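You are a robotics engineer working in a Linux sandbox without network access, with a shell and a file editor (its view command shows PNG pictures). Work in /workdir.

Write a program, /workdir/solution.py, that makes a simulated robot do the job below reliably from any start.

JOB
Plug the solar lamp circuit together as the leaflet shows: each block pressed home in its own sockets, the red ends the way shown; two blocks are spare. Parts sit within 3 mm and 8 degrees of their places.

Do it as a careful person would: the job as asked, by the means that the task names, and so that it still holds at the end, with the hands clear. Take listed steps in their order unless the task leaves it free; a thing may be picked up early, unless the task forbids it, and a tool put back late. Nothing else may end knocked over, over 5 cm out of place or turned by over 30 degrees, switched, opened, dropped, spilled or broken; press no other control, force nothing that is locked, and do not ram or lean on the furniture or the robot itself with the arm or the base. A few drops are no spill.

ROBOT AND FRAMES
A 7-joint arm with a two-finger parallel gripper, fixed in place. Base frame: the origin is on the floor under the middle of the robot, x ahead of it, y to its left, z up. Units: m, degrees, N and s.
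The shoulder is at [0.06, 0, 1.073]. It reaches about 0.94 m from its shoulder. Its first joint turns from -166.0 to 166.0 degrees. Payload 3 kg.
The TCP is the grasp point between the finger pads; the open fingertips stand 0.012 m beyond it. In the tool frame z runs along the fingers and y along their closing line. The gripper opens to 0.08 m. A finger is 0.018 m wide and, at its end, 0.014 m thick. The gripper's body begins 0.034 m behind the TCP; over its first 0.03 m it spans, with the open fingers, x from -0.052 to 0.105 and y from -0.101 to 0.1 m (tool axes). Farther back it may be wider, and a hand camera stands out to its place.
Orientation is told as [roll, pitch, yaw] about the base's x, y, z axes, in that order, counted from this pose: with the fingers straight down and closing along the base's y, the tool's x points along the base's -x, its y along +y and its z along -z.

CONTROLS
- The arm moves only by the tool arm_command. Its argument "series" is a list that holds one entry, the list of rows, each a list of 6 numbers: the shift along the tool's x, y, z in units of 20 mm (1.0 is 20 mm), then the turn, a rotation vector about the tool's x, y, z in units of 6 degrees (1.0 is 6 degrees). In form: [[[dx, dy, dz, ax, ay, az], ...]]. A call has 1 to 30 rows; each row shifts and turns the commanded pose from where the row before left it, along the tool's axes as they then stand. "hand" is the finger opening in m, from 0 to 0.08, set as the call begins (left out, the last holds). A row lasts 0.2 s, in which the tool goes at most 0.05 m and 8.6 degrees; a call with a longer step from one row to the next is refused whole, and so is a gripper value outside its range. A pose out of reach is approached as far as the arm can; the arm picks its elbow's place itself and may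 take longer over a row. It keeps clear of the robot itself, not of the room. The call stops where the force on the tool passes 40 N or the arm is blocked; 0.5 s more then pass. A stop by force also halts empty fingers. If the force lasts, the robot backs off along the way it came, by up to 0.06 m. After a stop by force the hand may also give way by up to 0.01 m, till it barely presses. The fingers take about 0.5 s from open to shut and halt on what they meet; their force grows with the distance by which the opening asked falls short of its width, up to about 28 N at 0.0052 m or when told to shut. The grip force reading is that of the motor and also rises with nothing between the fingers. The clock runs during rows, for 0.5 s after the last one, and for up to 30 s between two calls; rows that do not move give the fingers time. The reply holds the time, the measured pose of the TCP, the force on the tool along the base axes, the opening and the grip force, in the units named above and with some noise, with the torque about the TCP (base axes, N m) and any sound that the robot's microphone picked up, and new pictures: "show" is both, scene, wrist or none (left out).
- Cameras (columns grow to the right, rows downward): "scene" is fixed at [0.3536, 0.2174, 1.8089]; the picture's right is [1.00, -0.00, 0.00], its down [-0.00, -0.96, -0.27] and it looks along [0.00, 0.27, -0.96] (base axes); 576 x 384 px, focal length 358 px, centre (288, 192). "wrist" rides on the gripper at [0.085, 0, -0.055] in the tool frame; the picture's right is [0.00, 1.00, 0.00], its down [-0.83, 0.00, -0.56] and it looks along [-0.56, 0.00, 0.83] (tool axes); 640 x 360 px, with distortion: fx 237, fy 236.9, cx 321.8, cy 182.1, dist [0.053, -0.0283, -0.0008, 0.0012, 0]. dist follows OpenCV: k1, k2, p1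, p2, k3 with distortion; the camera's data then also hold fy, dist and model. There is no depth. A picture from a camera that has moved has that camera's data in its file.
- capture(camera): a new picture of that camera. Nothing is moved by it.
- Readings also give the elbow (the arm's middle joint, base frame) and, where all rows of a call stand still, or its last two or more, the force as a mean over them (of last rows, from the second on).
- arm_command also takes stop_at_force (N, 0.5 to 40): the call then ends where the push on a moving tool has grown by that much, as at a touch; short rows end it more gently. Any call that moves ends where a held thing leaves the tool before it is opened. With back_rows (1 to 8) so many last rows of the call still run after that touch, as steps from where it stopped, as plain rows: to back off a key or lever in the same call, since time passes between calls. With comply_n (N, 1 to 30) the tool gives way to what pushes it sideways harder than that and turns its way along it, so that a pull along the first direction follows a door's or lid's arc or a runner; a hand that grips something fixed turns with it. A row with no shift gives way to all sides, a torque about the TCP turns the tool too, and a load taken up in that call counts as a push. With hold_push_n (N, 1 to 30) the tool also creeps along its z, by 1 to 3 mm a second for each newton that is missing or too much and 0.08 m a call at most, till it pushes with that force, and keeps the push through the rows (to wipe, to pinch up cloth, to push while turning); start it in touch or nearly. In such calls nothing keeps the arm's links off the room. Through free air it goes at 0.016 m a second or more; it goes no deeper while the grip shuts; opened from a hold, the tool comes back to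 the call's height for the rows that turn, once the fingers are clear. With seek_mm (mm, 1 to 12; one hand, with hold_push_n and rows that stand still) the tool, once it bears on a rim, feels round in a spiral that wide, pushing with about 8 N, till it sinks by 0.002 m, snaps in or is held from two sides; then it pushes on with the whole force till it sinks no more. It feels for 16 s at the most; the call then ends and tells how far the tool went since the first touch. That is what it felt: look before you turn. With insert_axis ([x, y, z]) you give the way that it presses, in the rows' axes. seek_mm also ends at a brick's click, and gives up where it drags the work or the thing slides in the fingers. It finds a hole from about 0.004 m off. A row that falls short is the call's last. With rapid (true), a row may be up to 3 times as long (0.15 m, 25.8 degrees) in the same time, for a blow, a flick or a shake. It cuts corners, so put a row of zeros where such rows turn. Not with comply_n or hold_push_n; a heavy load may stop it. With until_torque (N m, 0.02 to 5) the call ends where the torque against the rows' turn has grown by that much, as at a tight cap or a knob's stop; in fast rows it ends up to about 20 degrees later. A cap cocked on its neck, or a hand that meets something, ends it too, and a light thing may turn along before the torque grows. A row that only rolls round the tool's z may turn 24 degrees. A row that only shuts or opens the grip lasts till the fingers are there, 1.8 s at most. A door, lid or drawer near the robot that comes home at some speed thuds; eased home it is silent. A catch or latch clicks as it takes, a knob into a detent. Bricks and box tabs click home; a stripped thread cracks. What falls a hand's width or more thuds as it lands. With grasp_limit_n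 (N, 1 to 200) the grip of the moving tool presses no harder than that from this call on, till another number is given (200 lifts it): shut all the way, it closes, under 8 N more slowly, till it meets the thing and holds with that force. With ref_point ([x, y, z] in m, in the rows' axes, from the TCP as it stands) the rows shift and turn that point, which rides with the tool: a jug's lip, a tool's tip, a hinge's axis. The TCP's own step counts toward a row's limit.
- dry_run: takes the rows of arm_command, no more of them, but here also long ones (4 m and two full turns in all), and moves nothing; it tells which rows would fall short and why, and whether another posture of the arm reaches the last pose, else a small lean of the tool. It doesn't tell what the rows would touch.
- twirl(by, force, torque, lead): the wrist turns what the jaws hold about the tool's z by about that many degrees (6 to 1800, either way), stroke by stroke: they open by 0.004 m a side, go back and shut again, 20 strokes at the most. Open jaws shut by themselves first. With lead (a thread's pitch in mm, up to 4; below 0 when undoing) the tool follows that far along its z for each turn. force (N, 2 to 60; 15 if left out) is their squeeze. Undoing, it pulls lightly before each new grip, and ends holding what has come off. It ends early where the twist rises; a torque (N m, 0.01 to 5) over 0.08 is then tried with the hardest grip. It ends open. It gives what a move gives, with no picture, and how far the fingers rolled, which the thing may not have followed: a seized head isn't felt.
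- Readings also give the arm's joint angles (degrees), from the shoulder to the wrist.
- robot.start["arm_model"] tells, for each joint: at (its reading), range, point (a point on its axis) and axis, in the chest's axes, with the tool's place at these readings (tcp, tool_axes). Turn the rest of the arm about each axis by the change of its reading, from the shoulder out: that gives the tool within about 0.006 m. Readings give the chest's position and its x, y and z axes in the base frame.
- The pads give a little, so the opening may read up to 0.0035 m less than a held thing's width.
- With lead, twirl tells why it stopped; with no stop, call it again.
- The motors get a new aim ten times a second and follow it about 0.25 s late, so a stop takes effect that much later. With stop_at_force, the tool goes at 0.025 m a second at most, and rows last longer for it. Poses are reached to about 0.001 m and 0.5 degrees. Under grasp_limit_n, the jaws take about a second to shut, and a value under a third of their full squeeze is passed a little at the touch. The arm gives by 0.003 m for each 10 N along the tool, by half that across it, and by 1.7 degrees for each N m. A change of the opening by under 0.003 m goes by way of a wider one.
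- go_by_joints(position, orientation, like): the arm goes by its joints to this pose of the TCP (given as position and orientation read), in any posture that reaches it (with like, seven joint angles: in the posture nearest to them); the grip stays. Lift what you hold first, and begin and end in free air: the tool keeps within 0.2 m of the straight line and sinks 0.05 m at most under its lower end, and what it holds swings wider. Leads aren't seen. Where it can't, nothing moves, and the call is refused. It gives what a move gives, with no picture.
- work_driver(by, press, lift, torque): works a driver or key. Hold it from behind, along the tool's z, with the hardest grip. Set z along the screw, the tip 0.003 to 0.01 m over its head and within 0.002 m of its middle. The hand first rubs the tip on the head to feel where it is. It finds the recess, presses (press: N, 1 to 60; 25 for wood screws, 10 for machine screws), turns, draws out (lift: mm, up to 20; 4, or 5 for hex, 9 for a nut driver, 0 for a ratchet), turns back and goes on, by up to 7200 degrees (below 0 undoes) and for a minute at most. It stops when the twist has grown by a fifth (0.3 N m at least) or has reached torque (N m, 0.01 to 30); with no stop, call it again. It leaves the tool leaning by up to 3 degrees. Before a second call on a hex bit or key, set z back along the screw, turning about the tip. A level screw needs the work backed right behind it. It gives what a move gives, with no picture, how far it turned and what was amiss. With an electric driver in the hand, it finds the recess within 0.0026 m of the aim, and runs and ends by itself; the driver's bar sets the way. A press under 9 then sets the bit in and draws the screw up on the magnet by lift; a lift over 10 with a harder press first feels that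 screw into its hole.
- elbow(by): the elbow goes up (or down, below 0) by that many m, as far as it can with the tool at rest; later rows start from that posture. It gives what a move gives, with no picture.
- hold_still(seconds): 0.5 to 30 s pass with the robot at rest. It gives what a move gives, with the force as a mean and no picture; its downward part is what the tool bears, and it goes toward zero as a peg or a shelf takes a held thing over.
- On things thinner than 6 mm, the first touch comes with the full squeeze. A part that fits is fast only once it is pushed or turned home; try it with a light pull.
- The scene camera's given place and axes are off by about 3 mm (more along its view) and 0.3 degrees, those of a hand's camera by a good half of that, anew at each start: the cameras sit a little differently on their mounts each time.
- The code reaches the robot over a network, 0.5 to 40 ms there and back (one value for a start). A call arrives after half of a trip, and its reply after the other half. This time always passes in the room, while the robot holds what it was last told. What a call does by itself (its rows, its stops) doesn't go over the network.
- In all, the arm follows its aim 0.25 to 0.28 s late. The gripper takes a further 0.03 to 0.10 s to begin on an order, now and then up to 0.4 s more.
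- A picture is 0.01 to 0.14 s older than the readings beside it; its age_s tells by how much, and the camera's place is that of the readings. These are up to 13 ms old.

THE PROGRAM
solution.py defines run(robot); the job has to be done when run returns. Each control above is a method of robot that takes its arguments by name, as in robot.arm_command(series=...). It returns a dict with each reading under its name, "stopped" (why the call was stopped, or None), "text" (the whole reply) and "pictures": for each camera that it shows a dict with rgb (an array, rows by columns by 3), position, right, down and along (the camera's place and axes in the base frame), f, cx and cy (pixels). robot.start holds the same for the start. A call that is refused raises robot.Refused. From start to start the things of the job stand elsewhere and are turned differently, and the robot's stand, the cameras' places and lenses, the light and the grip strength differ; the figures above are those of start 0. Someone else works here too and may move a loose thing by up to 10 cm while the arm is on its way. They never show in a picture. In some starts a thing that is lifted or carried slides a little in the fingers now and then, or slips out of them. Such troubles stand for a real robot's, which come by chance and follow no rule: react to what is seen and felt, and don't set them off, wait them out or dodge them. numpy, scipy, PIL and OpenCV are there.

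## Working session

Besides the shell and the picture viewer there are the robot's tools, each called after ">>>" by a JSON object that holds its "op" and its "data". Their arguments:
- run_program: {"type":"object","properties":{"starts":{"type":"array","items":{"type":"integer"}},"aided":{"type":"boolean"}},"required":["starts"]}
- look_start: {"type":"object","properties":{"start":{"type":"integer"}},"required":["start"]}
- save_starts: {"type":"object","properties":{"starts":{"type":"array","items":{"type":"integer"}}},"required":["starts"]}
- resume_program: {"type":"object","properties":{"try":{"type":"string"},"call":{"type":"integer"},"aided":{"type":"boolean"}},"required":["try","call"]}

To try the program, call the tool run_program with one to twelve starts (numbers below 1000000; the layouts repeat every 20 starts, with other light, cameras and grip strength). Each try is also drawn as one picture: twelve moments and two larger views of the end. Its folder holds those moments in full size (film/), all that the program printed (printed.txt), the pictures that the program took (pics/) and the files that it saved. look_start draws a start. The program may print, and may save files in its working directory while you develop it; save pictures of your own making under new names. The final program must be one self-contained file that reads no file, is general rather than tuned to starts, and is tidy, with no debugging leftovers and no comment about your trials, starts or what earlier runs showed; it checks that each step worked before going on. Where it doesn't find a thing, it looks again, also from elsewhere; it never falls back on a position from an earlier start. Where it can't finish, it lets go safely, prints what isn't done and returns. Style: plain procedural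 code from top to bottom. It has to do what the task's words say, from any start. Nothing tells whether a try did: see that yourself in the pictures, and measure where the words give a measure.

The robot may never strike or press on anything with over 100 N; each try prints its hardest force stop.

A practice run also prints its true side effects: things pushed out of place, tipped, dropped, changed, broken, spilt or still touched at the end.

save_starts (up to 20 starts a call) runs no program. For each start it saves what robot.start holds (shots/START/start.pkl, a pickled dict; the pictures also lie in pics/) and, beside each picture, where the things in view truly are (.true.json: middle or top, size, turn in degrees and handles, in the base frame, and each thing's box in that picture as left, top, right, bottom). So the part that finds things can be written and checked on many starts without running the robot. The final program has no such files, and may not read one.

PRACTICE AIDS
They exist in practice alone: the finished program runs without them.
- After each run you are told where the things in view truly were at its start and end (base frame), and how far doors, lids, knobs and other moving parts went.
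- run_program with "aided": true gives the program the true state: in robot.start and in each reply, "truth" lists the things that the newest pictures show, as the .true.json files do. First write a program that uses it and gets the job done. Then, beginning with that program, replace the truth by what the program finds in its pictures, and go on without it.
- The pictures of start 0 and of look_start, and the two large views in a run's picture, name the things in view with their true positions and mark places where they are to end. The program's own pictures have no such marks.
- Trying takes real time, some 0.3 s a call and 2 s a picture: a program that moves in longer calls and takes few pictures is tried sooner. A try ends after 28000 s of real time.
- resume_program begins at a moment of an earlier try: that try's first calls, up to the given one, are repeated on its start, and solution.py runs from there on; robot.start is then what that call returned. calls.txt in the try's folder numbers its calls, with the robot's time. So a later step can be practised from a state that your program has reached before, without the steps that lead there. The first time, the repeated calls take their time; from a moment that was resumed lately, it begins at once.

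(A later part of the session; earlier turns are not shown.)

```bash
cd /workdir; cat dev/g_plan.py; cat dev/e_room.py
```

```text
# ---------------------------------------------------------------- choosing grasps

PAD = plane_grid((7.5 * MM, 9 * MM), 1.5 * MM).reshape(-1, 3)[:, [0, 2, 1]] + Z * 1.5 * MM
RELEASE = 8 * MM
# A block is let go this far above its rest in a rail, with its pins well in the groove.
RAIL_GAP = 4 * MM


def seats(kind, slot):
    """The poses of a block that is pressed home in a slot: one, or two if it has no red end."""
    x, y, yaw = slot
    return [join(now.panel, (np.array([x * MM, y * MM, HALF_HEIGHT]), turn(Z, yaw + flip)))
            for flip in ((0,) if SHAPES[kind].polar else (0, 180))]


def free_grasps(block, heights, closing, width, gap, asides):
    """The tool poses from which the fingers can shut on a block along a line, with what describes each."""
    along = place(block.pose, SHAPES[block.kind].tips) @ closing
    middle = block.pose[0] + closing * ((along.max() + along.min()) / 2 - block.pose[0] @ closing)
    lean, up, aside = (values.ravel() for values in np.meshgrid(np.arange(-65, 66, 5), np.arange(0, 16, 2.5), asides))
    upward = (Z - closing * closing[2]) / np.sqrt(1 - closing[2] ** 2)
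    level = np.array([np.cross(upward, closing), closing, -upward]).T
    tools = middle + np.outer(up * MM, upward) + np.outer(aside * MM, level[:, 0]), level @ turn(Y, lean)
    opening = np.ptp(along) + 2 * gap
    points = hand_points(width, opening)
    free = np.flatnonzero(is_clear(heights, tools, points))
    free = free[is_clear(heights, (tools[0][free] + upward * 0.015, tools[1][free]), points)]
    tools, held = take(tools, free), join(inverse(take(tools, free)), block.pose)
    cost = (lean[free] / 50) ** 2 + np.abs(aside[free]) / 20 + 0.6 * (gap < 4 * MM) + 3 * abs(closing[2])
    return [SimpleNamespace(tool=take(tools, k), held=take(held, k), width=width, opening=opening, upward=upward,
                            cost=cost[k], family=(*closing, lean[free[k]]), exact=True) for k in range(len(free))]


def within_reach(grasps, heights):
    """Those of these grasps that the arm can make, the best first."""
    families = {grasp.family: grasp.tool for grasp in sorted(grasps, key=lambda grasp: -grasp.cost)}
    spare = dict(zip(families, ease(heights, stack(families.values())) if families else []))
    for grasp in grasps:
        grasp.cost += max(0, 20 - spare[grasp.family]) / 20 + now.random.uniform(0, 0.15 * now.setbacks)
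    return sorted((grasp for grasp in grasps if spare[grasp.family] > 2), key=lambda grasp: grasp.cost)


def grasps_of(block, heights):
    """The grasps flat on a block's sides or ends."""
    size, found = np.array([HALF_LENGTH, SHAPES[block.kind].half, HALF_HEIGHT]), []
    for axis, sign, gap in itertools.product((0, 1), (1, -1), (6 * MM, 3 * MM)):
        closing = sign * block.pose[1][:, axis]
        grasps = abs(closing[2]) < 0.6 and free_grasps(block, heights, closing, 2 * size[axis], gap, (0, -4, 4, -7, 7, -10, 10))
        if grasps:
            shares = (np.abs(place(inverse(stack([grasp.held for grasp in grasps])), PAD)) < size).all(-1).mean(1)
            for grasp, share in zip(grasps, shares):
                grasp.cost += 0.3 * (axis == 0) - 3 * min(share, 0.8)
            found += [grasp for grasp, share in zip(grasps, shares) if share > 0.2]
    return within_reach(found, heights)


def pinches_of(block, heights):
    """Grasps across a block in any direction. It may turn as the fingers shut, so they only serve to move it."""
    skin, found = SHAPES[block.kind].faces[:, :3], []
    on_body = np.abs(skin[:, 2]) < HALF_HEIGHT + 0.1 * MM
    for yaw, roll in itertools.product(np.arange(0, 360, 10) + now.random.uniform(0, 10), (0, -20, 20)):
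        grasps = free_grasps(block, heights, turn(Z, yaw) @ turn(X, roll) @ Y, 0.02, 4 * MM, (0, -4, 4, -8, 8))
        if not grasps:
            continue
        points = place(stack([grasp.held for grasp in grasps]), skin)
        between = (np.abs(points[..., 0]) < 9 * MM) & (np.abs(points[..., 2] - MM) < 9 * MM)
        spots, off_body = [], 0
        for side in (-1, 1):
            out = np.where(between, side * points[..., 1], -1)
            touch = out > out.max(1, keepdims=True) - MM
            spots.append((points * touch[..., None]).sum(1) / touch.sum(1)[:, None])
            off_body = off_body + ~(touch & on_body).any(1)
        span = spots[1] - spots[0]
        slant = np.hypot(span[:, 0], span[:, 2]) / np.maximum(span[:, 1], MM)
        at_rim = np.max([np.maximum(np.abs(spot[:, 0]), spot[:, 2]) for spot in spots], 0)
        bulk = (between & on_body).mean(1)
        for k in np.flatnonzero((slant < 0.4) & (span[:, 1] > 0.012) & (bulk > 0.06)):
            grasps[k].cost += 4 * slant[k] + 0.4 * off_body[k] + at_rim[k] / (6 * MM) - 2 * bulk[k]
            grasps[k].exact, grasps[k].width = False, span[k, 1].round(3)
            found.append(grasps[k])
    return within_reach(sorted(found, key=lambda grasp: grasp.cost)[:6000], heights)


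def into_slot(kind, slot, grasps, heights, slack):
    """Pairs of a grasp and a seat with which the block goes straight in, the best first."""
    pairs = []
    for width, seat in itertools.product({grasp.width for grasp in grasps}, seats(kind, slot)):
        some = [grasp for grasp in grasps if grasp.width == width]
        tools = join(seat, inverse(stack([grasp.held for grasp in some])))
        clear = np.flatnonzero(is_clear(heights - slack * 1.5 * MM, tools, hand_points(width, width + RELEASE)))
        clear = clear[:300]
        pairs += [(some[k].cost + max(0, 25 - spare) / 25, some[k], seat)
                  for k, spare in zip(clear, ease(heights, take(tools, clear))) if spare > 6 - 4 * slack]
    return [pair[1:] for pair in sorted(pairs, key=lambda pair: pair[0])]


def free_spots(heights, on_rails):
    """Places with room round them, on the rails or on the level, and the cost of each; the best first."""
    if on_rails:
        spots = place(now.bench, [(x, (low[1] + high[1]) / 2, high[2]) for low, high in RAILS
                                  for x in np.linspace(low[0] + 0.02, high[0] - 0.02, 12)])
    else:
        spots = place(now.bench, plane_grid((0.5, 0.15), 0.01).reshape(-1, 3))
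        spots[:, 2] = floor_under(spots)
    rings = np.vstack([turn(Z, np.arange(0, 360, 12)) @ X * radius for radius in (0.008, 0.015, 0.022, 0.029)])
    room = above(heights, spots[:, None] + rings)
    spots = spots[(room.min(1) > -MM) & (on_rails | (room.max(1) < MM))]
    gap = np.min([np.linalg.norm(spots - block.pose[0], axis=1) for block in now.blocks] + [np.ones(len(spots))], 0)
    cost = 20 * np.maximum(0, 0.11 - gap) + (np.linalg.norm((spots - now.shoulder)[:, :2], axis=1) / 0.12 - 4.5) ** 2
    cost += 2 * np.linalg.norm(spots - now.panel[0], axis=1) + now.random.uniform(0, 0.2, len(spots))
    chosen = []
    for k in np.argsort(cost):
        if on_rails or len(chosen) < 10 and gap[k] > 0.05 and all(np.linalg.norm(spots[k] - spots[j]) > 0.05 for j in chosen):
            chosen.append(k)
    return spots[chosen], cost[chosen]


def onto_bench(kind, rests, grasps, heights, slack, on_rails=False):
    """Yields a grasp, a pose in one of these rests on a free spot, and what kind of spot that is; roughly the best first."""
    spots, costs = free_spots(heights, on_rails)
    heights = heights - slack * 2 * MM
    yaws = now.bench[1] @ turn(Z, [0, 180] if on_rails else np.arange(0, 360, 20) + now.random.uniform(0, 20))
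    tried = set()
    points = {width: hand_points(width, width + RELEASE) for width in {grasp.width for grasp in grasps}}
    for grasp, number in itertools.product(grasps, range(len(rests))):
        if (grasp.family, number) in tried:
            continue
        depth = HALF_HEIGHT + RAIL_GAP if on_rails else -(SHAPES[kind].tips @ rests[number][2]).min()
        room = place(join((Z * depth, rests[number]), inverse(grasp.held)), points[grasp.width])[:, 2]
        room[-len(HAND):] += on_rails * 0.016
        if room.min() < CLEARANCE + (0.5 - 2 * slack) * MM:
            continue
        tried.add((grasp.family, number))
        poses = np.repeat(spots + Z * depth, len(yaws), 0), np.tile(yaws @ rests[number], (len(spots), 1, 1))
        tools = join(poses, inverse(grasp.held))
        clear = np.flatnonzero(is_clear(heights, tools, points[grasp.width]))
        spare = ease(heights, take(tools, clear))
        spin = np.abs(lean_and_spin(take(tools, clear))[1] - lean_and_spin(grasp.tool)[1]) if len(clear) else 0
        cost = np.repeat(costs, len(yaws))[clear] + np.maximum(0, 35 - spare) / 12 + spin / 300
        for k in [k for k in np.argsort(cost) if spare[k] > 8 - 5 * slack][:3 if on_rails else 24:1 if on_rails else 3]:
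            yield grasp, take(poses, clear[k]), "rail" if on_rails else "level"


def ways_on(kind, slot, rot, grasps, heights, any_way=True, slack=0):
    """Yields a grasp, the pose to which it takes a block that now is turned so, and what kind of spot that is; the best first.
    A block that can't go straight in is stood in a rail's groove, one on its top is laid down first, and a last resort
    is to move it as it lies to where there is more room. With slack, the margins are a little smaller."""
    exact = all(grasp.exact for grasp in grasps)
    if slot and exact:
        yield from ((grasp, seat, "slot") for grasp, seat in into_slot(kind, slot, grasps, heights, slack))
    if exact or rot[2, 2] > 0.9:
        yield from onto_bench(kind, RESTS[:1], grasps, heights, slack, on_rails=True)
    if exact and rot[2, 2] < -0.5:
        yield from onto_bench(kind, RESTS[2:], grasps, heights, slack)
    if any_way:
        nearest = RESTS[1:][np.argsort(-RESTS[1:, 2] @ rot[2])]
        yield from onto_bench(kind, nearest[:1], grasps, heights, slack)
        yield from onto_bench(kind, nearest[1:], grasps, heights, slack)


def plans_for(block, slot, tight=False, without=()):
    """Yields the grasps with which a block can be brought on its way, the best first."""
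    roomy = height_map([block, *without])
    heights = height_map([block, *without], 0.004, True) if tight else roomy
    for source in np.roll([grasps_of, pinches_of], now.setbacks // 2):
        yield from ways_on(block.kind, slot, block.pose[1], source(block, heights), roomy)


def shifts_for(block, heights):
    """Level shifts along which a block can slide to where it has more room, the best first."""
    spot, tight = block.pose[0], height_map([block], 0.004, True)
    skin = place(block.pose, SHAPES[block.kind].faces[:, :3] * 0.9)
    shifts = np.arange(1, 31)[:, None, None] * 2 * MM * (turn(Z, np.arange(0, 360, 10)) @ X)
    free = (above(tight, skin + shifts[:, :, None]).min(-1) > 0) & (floor_under(spot + 1.3 * shifts) == floor_under(spot))
    shifts = shifts[9:][np.logical_and.accumulate(free)[9:]]
    around = plane_grid((0.036, 0.036), 0.004).reshape(-1, 3) + spot * [1, 1, 0] + Z * floor_under(spot)
    crowding = (above(heights, around + shifts[:, None]) < -MM).mean(1) + np.linalg.norm(shifts, axis=1)
    return sorted(shifts[np.argsort(crowding)[:60:5]], key=lambda shift: not grasps_of(shifted(block, shift), heights))


def shifted(block, shift):
    return SimpleNamespace(kind=block.kind, pose=(block.pose[0] + shift, block.pose[1]))


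def drags_of(block):
    """Yields a tool pose with the shut fingertips on a block's top, and a shift that the hand can make from there."""
    heights, skin = height_map([block]), place(block.pose, SHAPES[block.kind].faces[:, :3])
    top = skin[skin[:, 2] > skin[:, 2].max() - MM]
    lean, spin, spot = (values.ravel() for values in np.meshgrid(range(-40, 41, 10), range(0, 360, 15), range(0, len(top), 5)))
    rot = turn(Z, spin) @ turn(Y, lean) @ FINGERS_DOWN
    lowest = np.outer(-np.sign(lean), 9 * MM * X) + 12 * MM * Z
    tools = top[spot] - (rot @ lowest[..., None])[..., 0], rot
    cost = np.abs(lean) / 40 + np.linalg.norm(top[spot] - top.mean(0), axis=1) / 0.006 + now.random.uniform(0, 0.2, len(spot))
    for shift in shifts_for(block, heights):
        clear = np.argsort(cost)
        for part in np.linspace(0, 1, 6):
            clear = clear[is_clear(heights, (tools[0][clear] + part * shift, rot[clear]), hand_points(0, 0))]
        for k in clear[:200][ease(heights, take(tools, clear[:200])) > 8][:2]:
            yield take(tools, k), shift


def leads_on(kind, slot, pose, heights):
    """Whether a block that is put down so can be brought nearer to its slot with the next grasp."""
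    block = SimpleNamespace(kind=kind, pose=pose)
    return pose[1][2, 2] > 0.5 or any(ways_on(kind, slot, pose[1], grasps_of(block, heights), heights, any_way=False))


# ---------------------------------------------------------------- room to move

CELL, MAP_CELLS = 1 * MM, 1500
CLEARANCE = 2.5 * MM
# Above this height over the panel no block can be in the way.
FREE_AIR = 0.045
# From this line of the bench on, a block that falls is well away from the table's edge.
SAFE_INSIDE = -0.07

# The gripper's body, the camera and the last link, in mm in the tool's frame, each a little too large.
HAND = np.vstack([corners(np.array(low) * MM, np.array(high) * MM, step * MM) for low, high, step in (
    ((-25, -105, -50), (25, 105, -31.5), 9), ((-35, -105, -103), (35, 105, -47), 14),
    ((-54, -23, -85), (-30, 23, -43), 9), ((25, -23, -85), (97, 23, -46), 9), ((97, -23, -90), (108, 23, -59), 9),
    ((-50, -50, -150), (50, 50, -100), 25), ((-80, -80, -260), (80, 80, -150), 32))]).astype(np.float32)


def hand_points(width, opening):
    """Points on the hand, with the room that the fingers sweep between two openings."""
    boxes = zip(finger_boxes(width), finger_boxes(opening))
    fingers = [corners(np.min([*shut, *wide], 0), np.max([*shut, *wide], 0), 6 * MM) for shut, wide in boxes]
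    return np.vstack([*fingers, HAND]).astype(np.float32)


def cells(points):
    return (points[..., :2] - now.bench[0][:2].astype(np.float32)) / np.float32(CELL) + MAP_CELLS // 2


def height_map(without=(), leaflet_margin=0.006, tight=False):
    """The heights of all that stands about, seen from above and, unless it is to be tight, widened by the clearance."""
    solids = [place(pose, corners(*box)) for name, pose, box in scenery() if name != "leaflet"]
    solids += [place(block.pose, corners(*box)) for block in now.blocks for box in SHAPES[block.kind].boxes
               if not any(block is other for other in without)]
    side, run = SHEET[1][0] + leaflet_margin + now.leaflet_doubt, 1 / np.tan(np.radians(SHEET_LEAN))
    solids += [place(now.leaflet, corners((-side, (top - 0.005) * run - leaflet_margin, 0), (side, LEAFLET_FOOT[1][1] + 0.1, top)))
               for top in np.arange(0.005, 0.275 + leaflet_margin, 0.005)]
    solids.append(now.shoulder + turn(Z, np.arange(0, 360, 20)) @ [0.14, 0, 0.15])
    heights = np.zeros((MAP_CELLS, MAP_CELLS), np.float32)
    for points in sorted(solids, key=lambda points: points[:, 2].max()):
        cv2.fillConvexPoly(heights, cv2.convexHull((cells(points) * 16).round().astype(np.int32)), float(points[:, 2].max()), shift=4)
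    return heights - MM if tight else cv2.dilate(heights, cv2.getStructuringElement(cv2.MORPH_ELLIPSE, (5, 5)))


def above(heights, points):
    col, row = np.moveaxis(np.clip(cells(points) + 0.5, 0, MAP_CELLS - 1).astype(int), -1, 0)
    return points[..., 2] - heights[row, col]


def is_clear(heights, poses, points):
    """For each tool pose, whether these points of the hand stay clear of the map."""
    clear = np.ones(len(poses[0]), bool)
    for part in np.array_split(points, 1 + len(points) // 200):
        some = poses[0][clear].astype(np.float32), poses[1][clear].astype(np.float32)
        clear[clear] = above(heights, place(some, part)).min(1) > CLEARANCE
    return clear


def ease(heights, poses):
    """For each tool pose, the degrees left to a joint's limit; below 0 out of reach or with the forearm in the way."""
    if not len(poses[0]):
        return np.zeros(0)
    spare, joints = reach(poses)
    forearm = joints[:, 4, None] + np.linspace(0, 1, 6)[:, None] * (joints[:, 3] - joints[:, 4])[:, None]
    skin = forearm[:, :, None] + 0.07 * np.array([X, -X, Y, -Y, -Z, *(turn(Z, np.arange(45, 360, 90)) @ (X - Z) * 0.71)])
    own = np.linalg.norm((skin - now.shoulder)[..., :2], axis=-1) < 0.16
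    return np.where(((above(heights, skin) > 0) | own).all((1, 2)), spare, -1)


def take(poses, which):
    return poses[0][which], poses[1][which]


def stack(way):
    return np.array([pose[0] for pose in way]), np.array([pose[1] for pose in way])


def carried():
    """Points on the hand as it is now and on what it holds."""
    points = hand_points(now.reply["gripper_width"], now.reply["gripper_width"])
    if not now.held:
        return points
    shape = SHAPES[now.held.kind]
    return np.vstack([points, place(now.held.pose, shape.tips), place(now.held.pose, shape.faces[::3, :3])])


def in_free_air(poses, points):
    """The poses, raised as far as it takes for these points to pass over any block."""
    lowest = poses[0][..., 2] + (poses[1][..., 2, :] @ points.T).min(-1)
    return poses[0] + Z * np.maximum(0, now.bench[0][2] + FREE_AIR - lowest)[..., None], poses[1]


# ---------------------------------------------------------------- moving

class Setback(Exception):
    """A step went otherwise than planned."""


def send(way, **options):
    """Runs the tool from where it is through these poses and lets it settle. Tells whether it got through."""
    way, start = list(way) + [way[-1]] * 2, tool_pose()
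    while way:
        part, way = way[:30], way[30:]
        asked = {name: value for name, value in options.items() if name != "show" or not way}
        now.reply = now.robot.arm_command(series=[rows_for(start, part)], **asked)
        if "wrist" in now.reply["pictures"] and not now.reply["stopped"]:
            now.correction = join(inverse(read_pose()), join(camera_pose(now.reply["pictures"]["wrist"]), inverse(CAMERA)))
        now.snapped = now.snapped or "snap" in str(now.reply.get("heard"))
        if now.reply["stopped"]:
            trace("stopped", now.reply["stopped"], now.reply["contact_force"])
            return False
        start = part[-1]
    return True


def wait(rows=1, **options):
    send([tool_pose()] * rows, **options)


def slide(pose, step=0.035, **options):
    return send(line(tool_pose(), pose, step), **options)


def approach(pose, direction, gaps, within=3 * MM, **options):
    """Nears a pose from one side by stages, each of which takes out what the last one left over.
    A touch on the last few millimetres only ends the approach."""
    for number, gap in enumerate([*gaps, gaps[-1], gaps[-1]]):
        goal = pose[0] + direction * gap, pose[1]
        miss = np.linalg.norm(goal[0] - tool_pose()[0])
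        if number >= len(gaps) and miss < within:
            break
        if not slide(goal, 0.02 if miss > 0.012 else 0.003, stop_at_force=4, **options):
            trace("met", ((tool_pose()[0] - pose[0]) @ pose[1] * 1000).round(1), np.array(now.reply["contact_force"]) @ pose[1], np.array(now.reply["moment"]) @ pose[1])
            keep("met", look(), pose)
            if np.linalg.norm(pose[0] - tool_pose()[0]) > 3 * MM:
                raise Setback("the hand met something")
            slide(raised(tool_pose(), MM))
            return
    trace("left over", ((goal[0] - tool_pose()[0]) * 1000).round(1), round(angle_between(tool_pose()[1], pose[1]), 1), number - len(gaps))
    if np.linalg.norm(goal[0] - tool_pose()[0]) > 3 * MM or angle_between(tool_pose()[1], pose[1]) > 3:
        raise Setback("the arm didn't get there")


def would_reach(way):
    some = [way[k] for k in np.unique(np.linspace(0, len(way) - 1, 30).round().astype(int))]
    try:
        reply = now.robot.dry_run(series=[rows_for(tool_pose(), some)])
    except now.robot.Refused:
        return False
    trace("dry", reply["text"][:160]) if reply.get("would fall short") else None
    return not reply.get("would fall short")


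def at_home(pose):
    """Upright over the near side of the board, with about the same bearing and the same spin."""
    spot = local(now.bench, now.shoulder + turn(Z, heading(pose[0] - now.shoulder)) @ [0.46, 0, 0])
    return place(now.bench, np.clip(spot, (-0.35, -0.15, 0.13), (0.35, -0.08, 0.13))), turn(Z, lean_and_spin(pose)[1]) @ FINGERS_DOWN


def route(goal, then=()):
    """A way through free air to a pose from which the arm also reaches the poses that follow, or None."""
    points = carried()
    start = in_free_air(tool_pose(), points)
    for stops, margin in (([], 0.03), ([at_home(start)], 0.03), ([at_home(start), at_home(goal)], 0.003)):
        stops = [start, *stops, goal]
        way = [in_free_air(pose, points) for a, b in zip(stops, stops[1:]) for pose in line(a, b, 0.034)]
        heights = height_map(leaflet_margin=margin)
        good = is_clear(heights, stack(way), points) & (ease(heights, stack(way)) >= 0)
        if good[min(4, good.argmax()):].all() and good[-1] and would_reach(way + list(then)):
            return way
    return None


def rise():
    """Lifts the hand into free air. With a block in it, it slants away from the table's edge if there is room for that."""
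    start, points = tool_pose(), carried()
    top = in_free_air(start, points)
    if top[0][2] < start[0][2] + 3 * MM:
        return
    way, inward = line(start, top, 0.02), SAFE_INSIDE - local(now.bench, start[0])[1]
    if now.held and inward > 0.02 and len(way) > 1:
        heights = height_map()
        for part in (1, 0.5):
            goal = top[0] + now.bench[1][:, 1] * inward * part, top[1]
            swept = stack(line(raised(start, 0.007), goal, 0.004))
            if is_clear(heights, swept, points).all() and ease(heights, swept).min() > 2:
                way = way[:1] + line(way[0], goal, 0.025)
                trace("slant", inward * part)
                break
    if not send(way):
        raise Setback("the lift was stopped")


def travel(goal, then=(), **options):
    """Goes through free air to a pose; False, with the hand only lifted, if there is no way."""
    rise()
    if abs(now.reply["joint angles"][2]) > 20:
        now.reply = now.robot.elbow(by=0.2)
    way = route(goal, then)
    if way is None:
        trace("no route", local(now.bench, goal[0]))
        return False
    if not send(line(tool_pose(), way[0])[:-1] + way, **options):
        raise Setback("the arm was stopped on its way")
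    return True


def look():
    """A picture from where the hand is."""
    if "wrist" not in now.reply["pictures"] or now.reply["stopped"]:
        wait(show="wrist")
    return make_view(now.reply)
```

```bash
cd /workdir; cat dev/ed.py; cat dev/build.py; cat dev/z_debug.py; cat dev/a_base.py
```

```text
def sub(f,a,b,n=1):
    s=open(f).read(); assert s.count(a)==n,(f,a,s.count(a)); open(f,'w').write(s.replace(a,b))
def between(f,a,b,new):
    s=open(f).read(); i=s.index(a); j=s.index(b,i) if b else len(s); open(f,'w').write(s[:i]+new+s[j:])
A,B,C,D,E,F,G,H=['/workdir/dev/'+n+'.py' for n in 'a_base b_cam c_scene d_blocks e_room f_look g_plan h_job'.split()]
import glob,sys,re
src=''.join(open(f).read() for f in sorted(glob.glob('/workdir/dev/[a-h]_*.py')))
if 'final' in sys.argv: src=''.join(l for l in src.splitlines(True) if not re.match(r'\s*(trace|keep)\(',l))
else: src+=open('/workdir/dev/z_debug.py').read()
compile(src,'s','exec'); open('/workdir/solution.py','w').write(src); print(len(src.splitlines()),'lines')


import pickle, time, traceback
_OUT = open('log.txt', 'w'); _KEPT = []; _T0 = time.process_time()
np.set_printoptions(suppress=True, linewidth=200)
def trace(*a):
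    print(f"[{_N[0]} {now.reply['clock']:.0f}s]", *[np.round(x, 3 if np.abs(x).max() < 1 else 1) if isinstance(x, (np.ndarray, float, np.floating)) else x for x in a], file=_OUT, flush=True)
_N = [0]
class _Robot:
    def __init__(s, r): s.r = r; s.start = r.start; s.Refused = r.Refused
    def __getattr__(s, n):
        def f(**k):
            _N[0] += 1; reply = getattr(s.r, n)(**k); reply['n'] = _N[0]
            h = reply.get('heard')
            if h and h != 'snap': trace('HEARD', h)
            return reply
        return f
_make_view = make_view
def make_view(reply, camera='wrist'):
    v = _make_view(reply, camera)
    r = {k: x for k, x in reply.items() if k not in ('pictures', 'text', 'arm_model')}
    r['pictures'] = {camera: {**reply['pictures'][camera], 'rgb': cv2.imencode('.jpg', reply['pictures'][camera]['rgb'], [cv2.IMWRITE_JPEG_QUALITY, 98, cv2.IMWRITE_JPEG_SAMPLING_FACTOR, cv2.IMWRITE_JPEG_SAMPLING_FACTOR_444])[1]}}
    v.raw = r
    return v
def _state(): return pickle.dumps({k: x for k, x in vars(now).items() if k not in ('robot', 'reply')})
def keep(tag, views, *a):
    _KEPT.append((tag, _N[0], [v.raw for v in (views if isinstance(views, list) else [views])], _state(), pickle.dumps(a)))
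_run = run
def run(robot):
    try: _run(_Robot(robot))
    except Exception: trace('CRASH', traceback.format_exc()); raise
    finally:
        trace('END cpu', round(time.process_time() - _T0), 'left', len(steps_left())); pickle.dump(_KEPT, open('kept.pkl', 'wb'))
import itertools
from collections import Counter
from types import SimpleNamespace

import cv2
import numpy as np
from scipy.optimize import least_squares, linear_sum_assignment
from scipy.spatial.transform import Rotation

# Lengths are in m and angles in degrees. A pose is a pair (position, rotation matrix).
MM = 0.001
X, Y, Z = np.eye(3)
FINGERS_DOWN = np.diag([-1.0, 1.0, -1.0])
# The tool's spin, beside the arm's bearing, at which the last joint is in the middle of its range.
MIDDLE_SPIN = 45

# The panel's frame lies in its top face: x to the right, y away from the yellow stripe.
PANEL_HALF = np.array([118, 84]) * MM
PIN_X = 9.5 * MM
SLOTS = [(x * MM, y * MM, 0) for x in (-60, 0, 60) for y in (-60, 0, 60)]
SLOTS += [(x * MM, y * MM, 90) for x in (-90, -30, 30, 90) for y in (-30, 30)]
SOCKETS = np.array([[x + s * PIN_X * (a == 0), y + s * PIN_X * (a == 90), 0] for x, y, a in SLOTS for s in (-1, 1)])
NODES = np.round((SOCKETS - 0.03 * X) / 0.06) * 0.06 + 0.03 * X
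BOARD_Z, TABLE_Z = -22 * MM, -31 * MM

CAMERA_DIP = 55.84
CAMERA_AT = np.array([85, 0, -55]) * MM
CAMERA_ALONG = np.array([-np.cos(np.radians(CAMERA_DIP)), 0, np.sin(np.radians(CAMERA_DIP))])
CAMERA = CAMERA_AT, np.array([Y, np.cross(CAMERA_ALONG, Y), CAMERA_ALONG]).T

# What is known in this run.
now = SimpleNamespace()


# ---------------------------------------------------------------- geometry

def turn(axis, degrees):
    return Rotation.from_rotvec(np.multiply.outer(degrees, axis), degrees=True).as_matrix()


def angle_between(a, b):
    return np.degrees(Rotation.from_matrix(np.swapaxes(a, -1, -2) @ b).magnitude())


def heading(v):
    return np.degrees(np.arctan2(v[..., 1], v[..., 0]))


def place(pose, points):
    """Points given in a pose's frame; with a row of poses, for each of them."""
    shift = pose[0][:, None] if pose[0].ndim > 1 else pose[0]
    return np.asarray(points) @ np.swapaxes(pose[1], -1, -2) + shift


def local(pose, points):
    return (np.asarray(points) - pose[0]) @ pose[1]


def join(a, b):
    return a[0] + (a[1] @ b[0][..., None])[..., 0], a[1] @ b[1]


def inverse(pose):
    back = np.swapaxes(pose[1], -1, -2)
    return -(back @ pose[0][..., None])[..., 0], back


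def raised(pose, by):
    return pose[0] + Z * by, pose[1]


def corners(low, high, step=np.inf):
    """A box's corners or, with a step, points all over its faces."""
    sides = [np.linspace(a, b, 2 + int(abs(b - a) / step)) for a, b in zip(low, high)]
    points = np.stack(np.meshgrid(*sides, indexing="ij"), -1).reshape(-1, 3)
    return points[(np.isclose(points, low) | np.isclose(points, high)).any(1)]


def nudged(pose, by):
    """A pose shifted by the first three numbers and turned about its own origin by the last three, in radians."""
    return pose[0] + by[..., :3], Rotation.from_rotvec(by[..., 3:]).as_matrix() @ pose[1]


def climb(rating, spread, rounds, count=60):
    """Searches round zero, with ever closer random samples, for the row of numbers that is rated best."""
    random = np.random.default_rng(0)
    mean, scatter = np.zeros(len(spread)), np.eye(len(spread))
    weights = np.log(count / 4 + 0.5) - np.log(np.arange(1, count // 4 + 1))
    weights /= weights.sum()
    for _ in range(rounds):
        steps = random.standard_normal((count, len(spread))) @ np.linalg.cholesky(scatter).T
        steps[0] = 0
        steps = steps[np.argsort(-rating((mean + steps) * spread))[:len(weights)]]
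        mean, scatter = mean + weights @ steps, 0.45 * scatter + 0.55 * steps.T * weights @ steps
    return mean * spread


# ---------------------------------------------------------------- the arm

def forward(joints):
    """Joint points, joint axes and tool pose for each row of joint angles."""
    model = now.robot.start["arm_model"]
    chest = np.array(now.robot.start["chest position"])
    shift, rot = np.zeros((len(joints), 3)), np.tile(np.eye(3), (len(joints), 1, 1))
    points, axes = [], []
    for k in range(7):
        point, axis = np.array(model["point"][k]) + chest, np.array(model["axis"][k])
        points.append(shift + rot @ point)
        axes.append(rot @ axis)
        rot = rot @ turn(axis / np.linalg.norm(axis), joints[:, k] - model["at"][k])
        shift = points[-1] - rot @ point
    tool = shift + rot @ (np.array(model["tcp"]) + chest), rot @ np.array(model["tool_axes"]).T
    return np.stack(points, 1), np.stack(axes, 1), tool


def lean_and_spin(pose):
    """A tool orientation as a lean from the vertical and a spin within the last joint's range."""
    p, rot = pose
    axis = np.cross(-Z, rot[..., 2])
    sine = np.linalg.norm(axis, axis=-1, keepdims=True)
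    lean = axis / np.maximum(sine, 1e-9) * np.arctan2(sine, -rot[..., 2:, 2])
    level = Rotation.from_rotvec(-lean).as_matrix() @ rot @ FINGERS_DOWN
    middle = heading(p - now.shoulder) + MIDDLE_SPIN
    return lean, middle + (heading(level[..., 0]) - middle + 180) % 360 - 180


def reach(poses):
    """For each tool pose: the degrees left to the nearest joint limit (below 0: out of reach), and the joints' points."""
    p, rot = poses
    limits = np.array(now.robot.start["arm_model"]["range"])
    limits[2], limits[3, 0] = (-45, 45), 28
    bearing = heading(p - now.shoulder)
    joints = np.tile([0.0, 35, 0, 105, 0, 40, 0], (len(p), 1))
    spin = lean_and_spin(poses)[1]
    joints[:, 0], joints[:, 6] = bearing, bearing - spin
    for step in range(30):
        points, axes, tool = forward(joints)
        miss = np.hstack([p - tool[0], 0.3 * Rotation.from_matrix(rot @ tool[1].transpose(0, 2, 1)).as_rotvec()])
        jac = np.concatenate([np.cross(axes, tool[0][:, None] - points), 0.3 * axes], 2) * [[1], [1], [0.4], [1], [1], [1], [1]]
        normal = jac.transpose(0, 2, 1) @ jac + np.eye(6) * (2e-3 if step < 10 else 1e-4)
        change = np.degrees(jac @ np.linalg.solve(normal, miss[..., None]))[..., 0] * [1, 1, 0.4, 1, 1, 1, 1]
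        change /= np.maximum(1, np.abs(change).max(1, keepdims=True) / 20)
        joints = np.clip(joints + change, limits[:, 0], limits[:, 1])
    spare = np.minimum(joints - limits[:, 0], limits[:, 1] - joints).min(1)
    spare = np.minimum(spare, 174 - np.abs(spin - bearing - MIDDLE_SPIN))
    return np.where(np.linalg.norm(miss, axis=1) < 2 * MM, spare, -1), points


def line(a, b, step=0.045, degrees=8.0):
    """Poses from a (left out) to b, in steps that a row allows."""
    (lean_a, spin_a), (lean_b, spin_b) = lean_and_spin(a), lean_and_spin(b)
    sweep = 1.15 * np.hypot(spin_b - spin_a, np.degrees(np.linalg.norm(lean_b - lean_a)))
    count = int(max(1, np.ceil(np.linalg.norm(b[0] - a[0]) / step), np.ceil(sweep / degrees)))
    return [(a[0] + (b[0] - a[0]) * t,
             Rotation.from_rotvec(lean_a + (lean_b - lean_a) * t).as_matrix()
             @ turn(Z, spin_a + (spin_b - spin_a) * t) @ FINGERS_DOWN) for t in np.arange(1, count + 1) / count]


def rows_for(start, way):
    rows = []
    for pose in way:
        shift, rot = join(inverse(start), pose)
        rows.append([float(v) for v in (*shift / 0.02, *Rotation.from_matrix(rot).as_rotvec(degrees=True) / 6)])
        start = pose
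    return rows


def read_pose():
    rot = Rotation.from_euler("xyz", now.reply["orientation"], degrees=True).as_matrix()
    return np.array(now.reply["position"], float), rot @ FINGERS_DOWN


def tool_pose():
    """The tool's pose as read, set right by the camera's place in the last picture."""
    return join(read_pose(), now.correction)


def camera_pose(picture):
    rot = Rotation.from_matrix(np.array([picture["right"], picture["down"], picture["along"]], float).T).as_matrix()
    return np.array(picture["position"], float), rot
```

```bash
cd /workdir; cat dev/b_cam.py dev/c_scene.py; python3 -c "import pyflakes" ; python3 -c "import pylint"
```

```text
# ---------------------------------------------------------------- pictures

def make_view(reply, camera="wrist"):
    """A picture without its distortion; free is 1 where neither its rim nor a finger hides the scene."""
    data = reply["pictures"][camera]
    lens = np.array([[data["f"], 0, data["cx"]], [0, data.get("fy", data["f"]), data["cy"]], [0, 0, 1]], float)
    rgb = np.ascontiguousarray(data["rgb"])
    maps = cv2.initUndistortRectifyMap(lens, np.array(data.get("dist", [0.0] * 5)), None, lens, rgb.shape[1::-1], cv2.CV_32F)
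    view = SimpleNamespace(
        rgb=cv2.remap(rgb, *maps, cv2.INTER_LANCZOS4, borderMode=cv2.BORDER_REPLICATE), lens=lens,
        free=cv2.remap(np.ones(rgb.shape[:2], np.float32), *maps, cv2.INTER_NEAREST),
        given=camera_pose(data), tool=join(camera_pose(data), inverse(CAMERA)), on_hand=camera == "wrist")
    if view.on_hand:
        for box in finger_boxes(reply["gripper_width"]):
            paint(view.free, view, place(view.tool, corners(*box)), 0, 2)
    return view


def eye(view, mount=None):
    """The camera's pose, with the error of the hand camera's mount taken out."""
    if not view.on_hand:
        return view.given
    mount = now.mount if mount is None else mount
    return join(view.given, (mount[:3], Rotation.from_rotvec(mount[3:]).as_matrix()))


def project(view, points, mount=None):
    q = local(eye(view, mount), points) @ view.lens.T
    return np.where(q[..., 2:] > MM, q[..., :2] / np.maximum(q[..., 2:], MM), -999)


def sample(image, pixels, outside=0):
    flat = np.clip(pixels.reshape(-1, 2), -9, 9999).astype(np.float32)
    padded = np.vstack([flat, np.zeros((-len(flat) % 1024, 2), np.float32)]).reshape(-1, 1024, 2)
    values = cv2.remap(image, padded, None, cv2.INTER_LINEAR, borderValue=(outside,) * 4)
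    return values.reshape(-1, *image.shape[2:])[:len(flat)].reshape(*pixels.shape[:-1], *image.shape[2:])


def plane_grid(half, step):
    x, y = np.meshgrid(*(np.arange(-round(h / step), round(h / step) + 1) * step for h in half))
    return np.stack([x, y, 0 * x], -1)


def finger_boxes(opening):
    """The pads and the shanks of both fingers in the tool's frame."""
    half = opening / 2
    right = [((-9 * MM, half, -9 * MM), (9 * MM, half + 15 * MM, 12 * MM)),
             ((-10.5 * MM, half + 5 * MM, -36 * MM), (10.5 * MM, half + 27 * MM, -5 * MM))]
    return [(np.array(low) * [1, side, 1], np.array(high) * [1, side, 1]) for low, high in right for side in (1, -1)]


def paint(image, view, points, value, grow=0):
    """Fills the outline that a convex body of these points has in the picture."""
    points = points[local(eye(view), points)[:, 2] > 0.01]
    if len(points):
        hull = cv2.convexHull((project(view, points) * 16).round().astype(np.int32))
        cv2.fillConvexPoly(image, hull, value, shift=4)
        if grow:
            cv2.polylines(image, [hull], True, value, 2 * grow, shift=4)


def log_grey(view):
    return np.log(view.rgb.astype(np.float32).mean(2) + 8)


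# ---------------------------------------------------------------- the panel

def match_panel(view, near):
    """Finds the panel's printed grid round a point, at any turn and height; gives its pose or None."""
    step = 2 * MM
    grid = plane_grid((0.36, 0.36), step) + near
    pixels = project(view, grid)
    flat = sample(log_grey(view), pixels)
    marks = cv2.morphologyEx(flat, cv2.MORPH_BLACKHAT, np.ones((5, 5), np.uint8))
    marks = np.minimum(marks, 0.4) * cv2.erode(sample(view.free, pixels), np.ones((7, 7), np.uint8))
    marks = cv2.GaussianBlur(marks, (0, 0), 1.2) + 0.01 * np.random.default_rng(0).random(marks.shape, np.float32)
    best = (0.4, None)
    for scale, yaw in itertools.product(1.04 ** np.arange(-6, 7), range(0, 180, 3)):
        half = int(0.125 * scale / step)
        drawing = np.zeros((2 * half + 1,) * 2, np.uint8)
        ends = ((np.stack([SOCKETS, NODES], 1) @ turn(Z, yaw).T)[..., :2] * scale / step + half) * 16
        for socket, node in ends.round().astype(int):
            cv2.line(drawing, socket, node, 110, 1, cv2.LINE_AA, 4)
            cv2.circle(drawing, socket, 16, 255, -1, cv2.LINE_AA, 4)
        drawing = cv2.GaussianBlur(drawing.astype(np.float32), (0, 0), 1.2)
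        _, score, _, (col, row) = cv2.minMaxLoc(cv2.matchTemplate(marks, drawing, cv2.TM_CCOEFF_NORMED))
        if score > best[0]:
            camera = eye(view)[0]
            best = (score, (camera + (grid[row + half, col + half] - camera) / scale, turn(Z, yaw)))
    if best[1] is None:
        return None
    sides = [best[1], (best[1][0], best[1][1] @ turn(Z, 180))]
    stripe = [[x, -77 * MM, 0] for x in np.linspace(-0.1, 0.1, 21)]
    colours = [sample(view.rgb, project(view, place(pose, stripe))).astype(float) for pose in sides]
    return sides[int(np.argmax([np.mean((c[:, 0] - c[:, 2]) / (c[:, 0] + 8)) for c in colours]))]


def spot_sockets(view, panel, within):
    """Numbers and pixels of the sockets that show near where the panel's pose puts them, and how many ought to show."""
    step = 0.4 * MM
    edge = 14
    grid = plane_grid((within + edge * step,) * 2, step)
    grey, free = log_grey(view), view.free.copy()
    for block in now.blocks:
        pose = join(panel, join(inverse(now.panel), block.pose)) if hasattr(block, "slot") else block.pose
        paint(free, view, place(pose, SHAPES[block.kind].tips), 0, 2)
    if now.held:
        paint(free, view, place(join(view.tool, now.held.pose), SHAPES[now.held.kind].tips), 0, 4)
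    numbers, pixels, looked_for = [], [], 0
    for number, socket in enumerate(SOCKETS):
        patch = project(view, place(panel, grid + socket))
        sight = local(panel, eye(view)[0]) - socket
        if sight[2] < 0.25 * np.linalg.norm(sight) or sample(free, patch[edge // 2:-edge // 2, edge // 2:-edge // 2]).min() < 1:
            continue
        looked_for += 1
        flat = sample(grey, patch)
        dark = (cv2.GaussianBlur(flat, (0, 0), 5) - cv2.GaussianBlur(flat, (0, 0), 3))[edge:-edge, edge:-edge]
        row, col = np.unravel_index(dark.argmax(), dark.shape)
        if dark.max() < 0.05 or not (0 < row < len(dark) - 1 and 0 < col < len(dark) - 1):
            continue
        fine = [(a - c) / (2 * (a - 2 * b + c)) for a, b, c in (dark[row, col - 1:col + 2], dark[row - 1:row + 2, col])]
        numbers.append(number)
        pixels.append(project(view, place(panel, socket + grid[row + edge, col + edge] + step * np.array([*fine, 0]))))
    return np.array(numbers, int), np.reshape(pixels, (-1, 2)), looked_for


def fit_panel(views, panel, within, with_mount=False):
    """Fits the panel's pose, and if asked the camera's mount, to the sockets; None if they don't agree.
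    Where next to none of them can be in sight, the pose stays as it is."""
    spots = [spot_sockets(view, panel, within) for view in views]
    found, looked_for = sum(len(spot[0]) for spot in spots), sum(spot[2] for spot in spots)
    trace("sockets", found, looked_for) if found < 0.8 * looked_for or found < 6 else None
    if found < max(3, 0.6 * looked_for):
        return panel if looked_for < 6 and not with_mount else None

    def unpack(x):
        pose = panel[0] + [x[0], x[1], x[3]], turn(Z, np.degrees(x[2])) @ panel[1]
        return pose, x[4:] if with_mount else now.mount

    def misses(x):
        pose, mount = unpack(x)
        parts = [(project(view, place(pose, SOCKETS[numbers]), mount) - pixels).ravel()
                 for view, (numbers, pixels, _) in zip(views, spots)]
        return np.concatenate(parts + [mount * 30 if with_mount else x * [50, 50, 10, 500]])

    start = np.concatenate([np.zeros(4), now.mount]) if with_mount else np.zeros(4)
    fit = least_squares(misses, start, loss="soft_l1", f_scale=0.3, x_scale=MM)
    fit = least_squares(misses, fit.x, loss="cauchy", f_scale=0.4, x_scale=MM)
    trace("panel", len(fit.fun) // 2, np.median(np.abs(fit.fun)), fit.x * 1000)
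    if np.median(np.abs(fit.fun[:2 * found])) > (0.6 if with_mount else 1.5):
        return None
    pose, now.mount = unpack(fit.x)
    return pose


def find_wood(view):
    """The middle of the largest patch of wood in the picture, as a direction from the camera."""
    hue, saturation, value = cv2.split(cv2.cvtColor(cv2.GaussianBlur(view.rgb, (0, 0), 1.5), cv2.COLOR_RGB2HSV))
    wood = (hue > 10) & (hue < 32) & (saturation > 50) & (saturation < 160) & (value > 60)
    wood = cv2.morphologyEx(wood.astype(np.uint8), cv2.MORPH_OPEN, np.ones((5, 5), np.uint8))
    count, _, stats, middles = cv2.connectedComponentsWithStats(wood)
    if count < 2:
        return None
    areas = stats[1:, cv2.CC_STAT_AREA]
    middle = np.average(middles[1:], 0, areas * (areas > 0.3 * areas.max()))
    return eye(view)[1] @ np.linalg.solve(view.lens, [*middle, 1])


# ---------------------------------------------------------------- colours and scenery

# Beside the panel's grey: log of red over green, log of blue over green, log of brightness; then the spread of each.
COLOURS = {
    "table": (-0.275, -0.11, -0.77, 0.035, 0.022, 0.2), "wood": (0.15, -0.275, -0.27, 0.025, 0.04, 0.22),
    "dim wood": (0.25, -0.41, -0.72, 0.05, 0.09, 0.33), "grey": (0, -0.005, 0.02, 0.02, 0.025, 0.22),
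    "dim grey": (0.05, -0.09, -0.4, 0.045, 0.06, 0.27), "ink": (0, 0, -0.6, 0.03, 0.04, 0.4),
    "paper": (0.02, -0.04, 0.08, 0.025, 0.03, 0.3), "metal": (0.08, -0.18, -0.55, 0.11, 0.13, 0.35),
    "black": (0.07, -0.12, -1.2, 0.095, 0.125, 0.24), "lit black": (0.01, 0, -1.0, 0.045, 0.045, 0.21),
    "stripe": (0, -0.01, -0.05, 0.03, 0.04, 0.3), "red": (1.05, -0.19, -0.87, 0.2, 0.15, 0.22),
    "blue": (-0.3, 0.42, -0.74, 0.22, 0.13, 0.18), "navy": (-0.12, 0.21, -1.15, 0.1, 0.11, 0.33),
    "orange": (0.6, -0.78, -0.67, 0.06, 0.22, 0.2), "green": (-0.72, -0.57, -0.88, 0.25, 0.13, 0.23),
    "purple": (0.35, 0.57, -0.63, 0.06, 0.13, 0.18), "yellow": (0.22, -1.24, -0.48, 0.04, 0.25, 0.2),
    "amber": (0.37, -1.15, -0.53, 0.05, 0.28, 0.23), "white": (0.05, -0.07, -0.06, 0.03, 0.04, 0.17),
    "slate": (0, -0.01, -0.59, 0.045, 0.045, 0.16), "brown": (0.32, -0.385, -1.02, 0.055, 0.075, 0.16),
    "lit brown": (0.28, -0.21, -0.91, 0.045, 0.05, 0.16), "beige": (0.13, -0.28, -0.38, 0.07, 0.08, 0.23)}
ANY_COLOUR = 0.15

# What each kind of scenery shows, and what share of it may be of any colour.
SCENERY = {
    "room": ({"grey": 0.2, "ink": 0.2, "table": 0.2}, 0.4), "table": ({"table": 1}, 0.03),
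    "leaflet": ({"paper": 0.6, "ink": 0.15}, 0.25), "board": ({"wood": 0.8, "dim wood": 0.2}, 0.03),
    "label": ({"green": 0.4, "table": 0.1, "grey": 0.2, "wood": 0.1}, 0.3), "rail": ({"wood": 0.2, "dim wood": 0.8}, 0.05),
    "panel": ({"grey": 0.7, "dim grey": 0.3}, 0.03), "print": ({"grey": 0.55, "ink": 0.3, "dim grey": 0.15}, 0.03),
    "stripe": ({"yellow": 0.7, "grey": 0.2}, 0.1)}

# Boxes in the bench's frame, which is the panel's as long as that stands in its place on the board.
TABLE = (-0.597, -0.219, TABLE_Z), (0.597, 0.55, TABLE_Z)
BOARD = (-0.37, -0.175, TABLE_Z), (0.37, 0.125, BOARD_Z)
LABEL = (-0.06, -0.172, BOARD_Z), (0.06, -0.154, BOARD_Z)
RAILS = [((min(s * 0.139, s * end), y - 0.011, BOARD_Z), (max(s * 0.139, s * end), y + 0.011, -6 * MM))
         for s in (-1, 1) for y, end in ((-0.08, 0.365), (0.04, 0.313))]
PANEL = (*-PANEL_HALF, BOARD_Z), (*PANEL_HALF, 0)
PRINT_RIM = np.array([2.5, 2.5, 0]) * MM
STRIPE = (-0.112, -0.08, 0), (0.112, -0.074, 0)
# The leaflet's frame lies in the middle of its lower front edge; its sheet leans back from there.
SHEET, SHEET_LEAN = ((-0.21, 0, 0), (0.21, 0.297, 0)), 63.2
LEAFLET_FOOT = (-0.21, 0, 0), (0.21, 0.193, 0)


def find_white(views):
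    """The colour of the panel, by which all others are judged."""
    spots = place(now.panel, [[x, y, 0] for x in (-0.06, 0, 0.06) for y in (-0.03, 0.03)])
    found = [sample(view.rgb, project(view, spots))[sample(view.free, project(view, spots)) == 1] for view in views]
    return np.median(np.vstack(found), 0).astype(np.float32)


def plain_tones(view):
    logs = np.log(cv2.GaussianBlur(view.rgb.astype(np.float32), (0, 0), 0.6) / now.white + np.float32(0.04))
    return logs @ np.array([[1, 0, 1 / 3], [-1, -1, 1 / 3], [0, 1, 1 / 3]], np.float32)


def tones(view):
    """Each pixel's colour as COLOURS gives it. The table, the wood and the panel round it tell of light and shade."""
    tone = plain_tones(view)
    on_panel, sums = np.zeros_like(view.free), np.zeros((*view.free.shape, 2), np.float32)
    paint(on_panel, view, place(now.panel, corners(*PANEL, 0.03)), 1)
    for name, in_full_light, where in (("table", -0.6, 1), ("wood", -0.12, 1), ("grey", 0.15, on_panel)):
        light = tone[..., 2] - in_full_light
        plain = (np.abs(tone[..., :2] - COLOURS[name][:2]) < 2.2 * np.array(COLOURS[name][3:5])).all(-1) * where * view.free
        sums += np.dstack([light, np.ones_like(light)]) * (plain * (light > -1.3))[..., None]
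    sums = cv2.GaussianBlur(sums, (0, 0), 16)
    tone[..., 2] -= 0.6 * (sums[..., 0] - 0.001) / (sums[..., 1] + 0.002)
    return tone


def likeness(tone, colour):
    """The log of how likely a tone is on a surface of that colour."""
    colour = np.asarray(colour, np.float32)
    off = sum(((tone[..., k] - colour[..., k]) / colour[..., 3 + k]) ** 2 for k in range(3))
    return -4.5 * np.log1p(off / 6) - np.log(14 * colour[..., 3:].prod(-1))


def sheet_pose(leaflet):
    return leaflet[0], leaflet[1] @ turn(X, SHEET_LEAN)


def scenery():
    """Name, pose and box of all that is not a block, from the farthest to the nearest."""
    return [("table", now.bench, TABLE), ("leaflet", now.leaflet, LEAFLET_FOOT), ("leaflet", sheet_pose(now.leaflet), SHEET),
            ("board", now.bench, BOARD), ("label", now.bench, LABEL), *[("rail", now.bench, rail) for rail in RAILS],
            ("panel", now.panel, PANEL), ("stripe", now.panel, STRIPE)]


def edges(view):
    """The colour's slope at each pixel, beside the steepest nearby: its square to the right, cross term and square downward."""
    root = np.sqrt(cv2.GaussianBlur(view.rgb.astype(np.float32), (0, 0), 0.7) / now.white)
    right, down = (cv2.Sobel(root, -1, k, 1 - k, scale=1 / 8) for k in (1, 0))
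    slope = np.dstack([(right * right).sum(2), (2 * right * down).sum(2), (down * down).sum(2)])
    steepest = cv2.dilate(np.sqrt(slope[..., 0] + slope[..., 2]), np.ones((5, 5), np.uint8))
    return slope / (steepest[..., None] + np.float32(0.02)) ** 2


def changed(view, **parts):
    return SimpleNamespace(**{**vars(view), **parts})


def study(view):
    """The view with each pixel's tone, how well the scenery explains it, and how much of an edge it is."""
    if hasattr(view, "tone"):
        return view
    zones = np.zeros(view.free.shape, np.uint8)
    prints = [("print", now.panel, (np.minimum(*ends) - PRINT_RIM, np.maximum(*ends) + PRINT_RIM)) for ends in zip(SOCKETS, NODES)]
    for name, pose, box in scenery() + prints:
        paint(zones, view, place(pose, corners(*box, 0.03)), list(SCENERY).index(name))
    tone = tones(view)
    names = sorted({name for shares, _ in SCENERY.values() for name in shares})
    shares = np.array([[shares.get(name, 0) for name in names] + [rest] for shares, rest in SCENERY.values()], np.float32)
    shares = cv2.blur(shares[zones], (5, 5))
    explained = shares[..., -1] * ANY_COLOUR + sum(shares[..., k] * np.exp(likeness(tone, COLOURS[name])) for k, name in enumerate(names))
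    return changed(view, tone=np.dstack([tone, np.log(explained)]).astype(np.float32), edge=edges(view),
                   free=view.free * np.where(zones, 1, 0.15).astype(np.float32))


def fit_outline(views, pose, face, box, colours, spread):
    """Shifts and turns a pose on the table till a flat face of one of these colours stands out from the green.
    Gives the pose and a mark from -1 to 1."""
    (left, front, _), (right, back, top) = box
    points, signs = [], []
    for gap in (-0.02, -0.008, -0.003, 0.003, 0.008, 0.02):
        ring = [(x, y) for x in np.linspace(left - gap, right + gap, 30) for y in (front - gap, back + gap)]
        ring += [(x, y) for y in np.linspace(front - gap, back + gap, 20) for x in (left - gap, right + gap)]
        points += [(x, y, top) for x, y in ring]
        signs += [-np.sign(gap)] * len(ring)
    points = place(face((np.zeros(3), np.eye(3))), points)
    signs = np.array(signs) * (points[:, 2] < 0.08)
    maps = []
    for view in views:
        tone = tones(view)
        own, green = np.max([likeness(tone, COLOURS[name]) for name in colours], 0), likeness(tone, COLOURS["table"])
        maps.append(np.dstack([(np.clip(own + 2, 0, 1) - np.clip(green + 2, 0, 1)) * view.free, view.free]))

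    def moved(by, start):
        return nudged(start, by @ np.eye(6)[[0, 1, 5]])

    def sums(by, start):
        world = place(moved(by, start), points[signs != 0])
        seen = sum(sample(image, project(view, world)) for view, image in zip(views, maps))
        return (seen[..., 0] / np.maximum(seen[..., 1], 1)) @ signs[signs != 0], np.minimum(seen[..., 1], 1).sum(-1)

    pose = moved(climb(lambda by: sums(by, pose)[0], np.array(spread), 5, 240), pose)
    pose = moved(climb(lambda by: sums(by, pose)[0], np.array(spread) / 5, 12, 32), pose)
    total, count = sums(np.zeros(3), pose)
    return pose, total / max(count, 100)


def fit_board(views):
    return fit_outline(views, now.panel, lambda pose: pose, BOARD, ("wood", "dim wood"), (0.02, 0.02, 0.05))


def fit_leaflet(views, near):
    return fit_outline(views, near, sheet_pose, SHEET, ("paper", "ink"), (0.08, 0.04, 0.2))Traceback (most recent call last):
  File "<string>", line 1, in <module>
    import pyflakes
ModuleNotFoundError: No module named 'pyflakes'
Traceback (most recent call last):
  File "<string>", line 1, in <module>
    import pylint
ModuleNotFoundError: No module named 'pylint'
```

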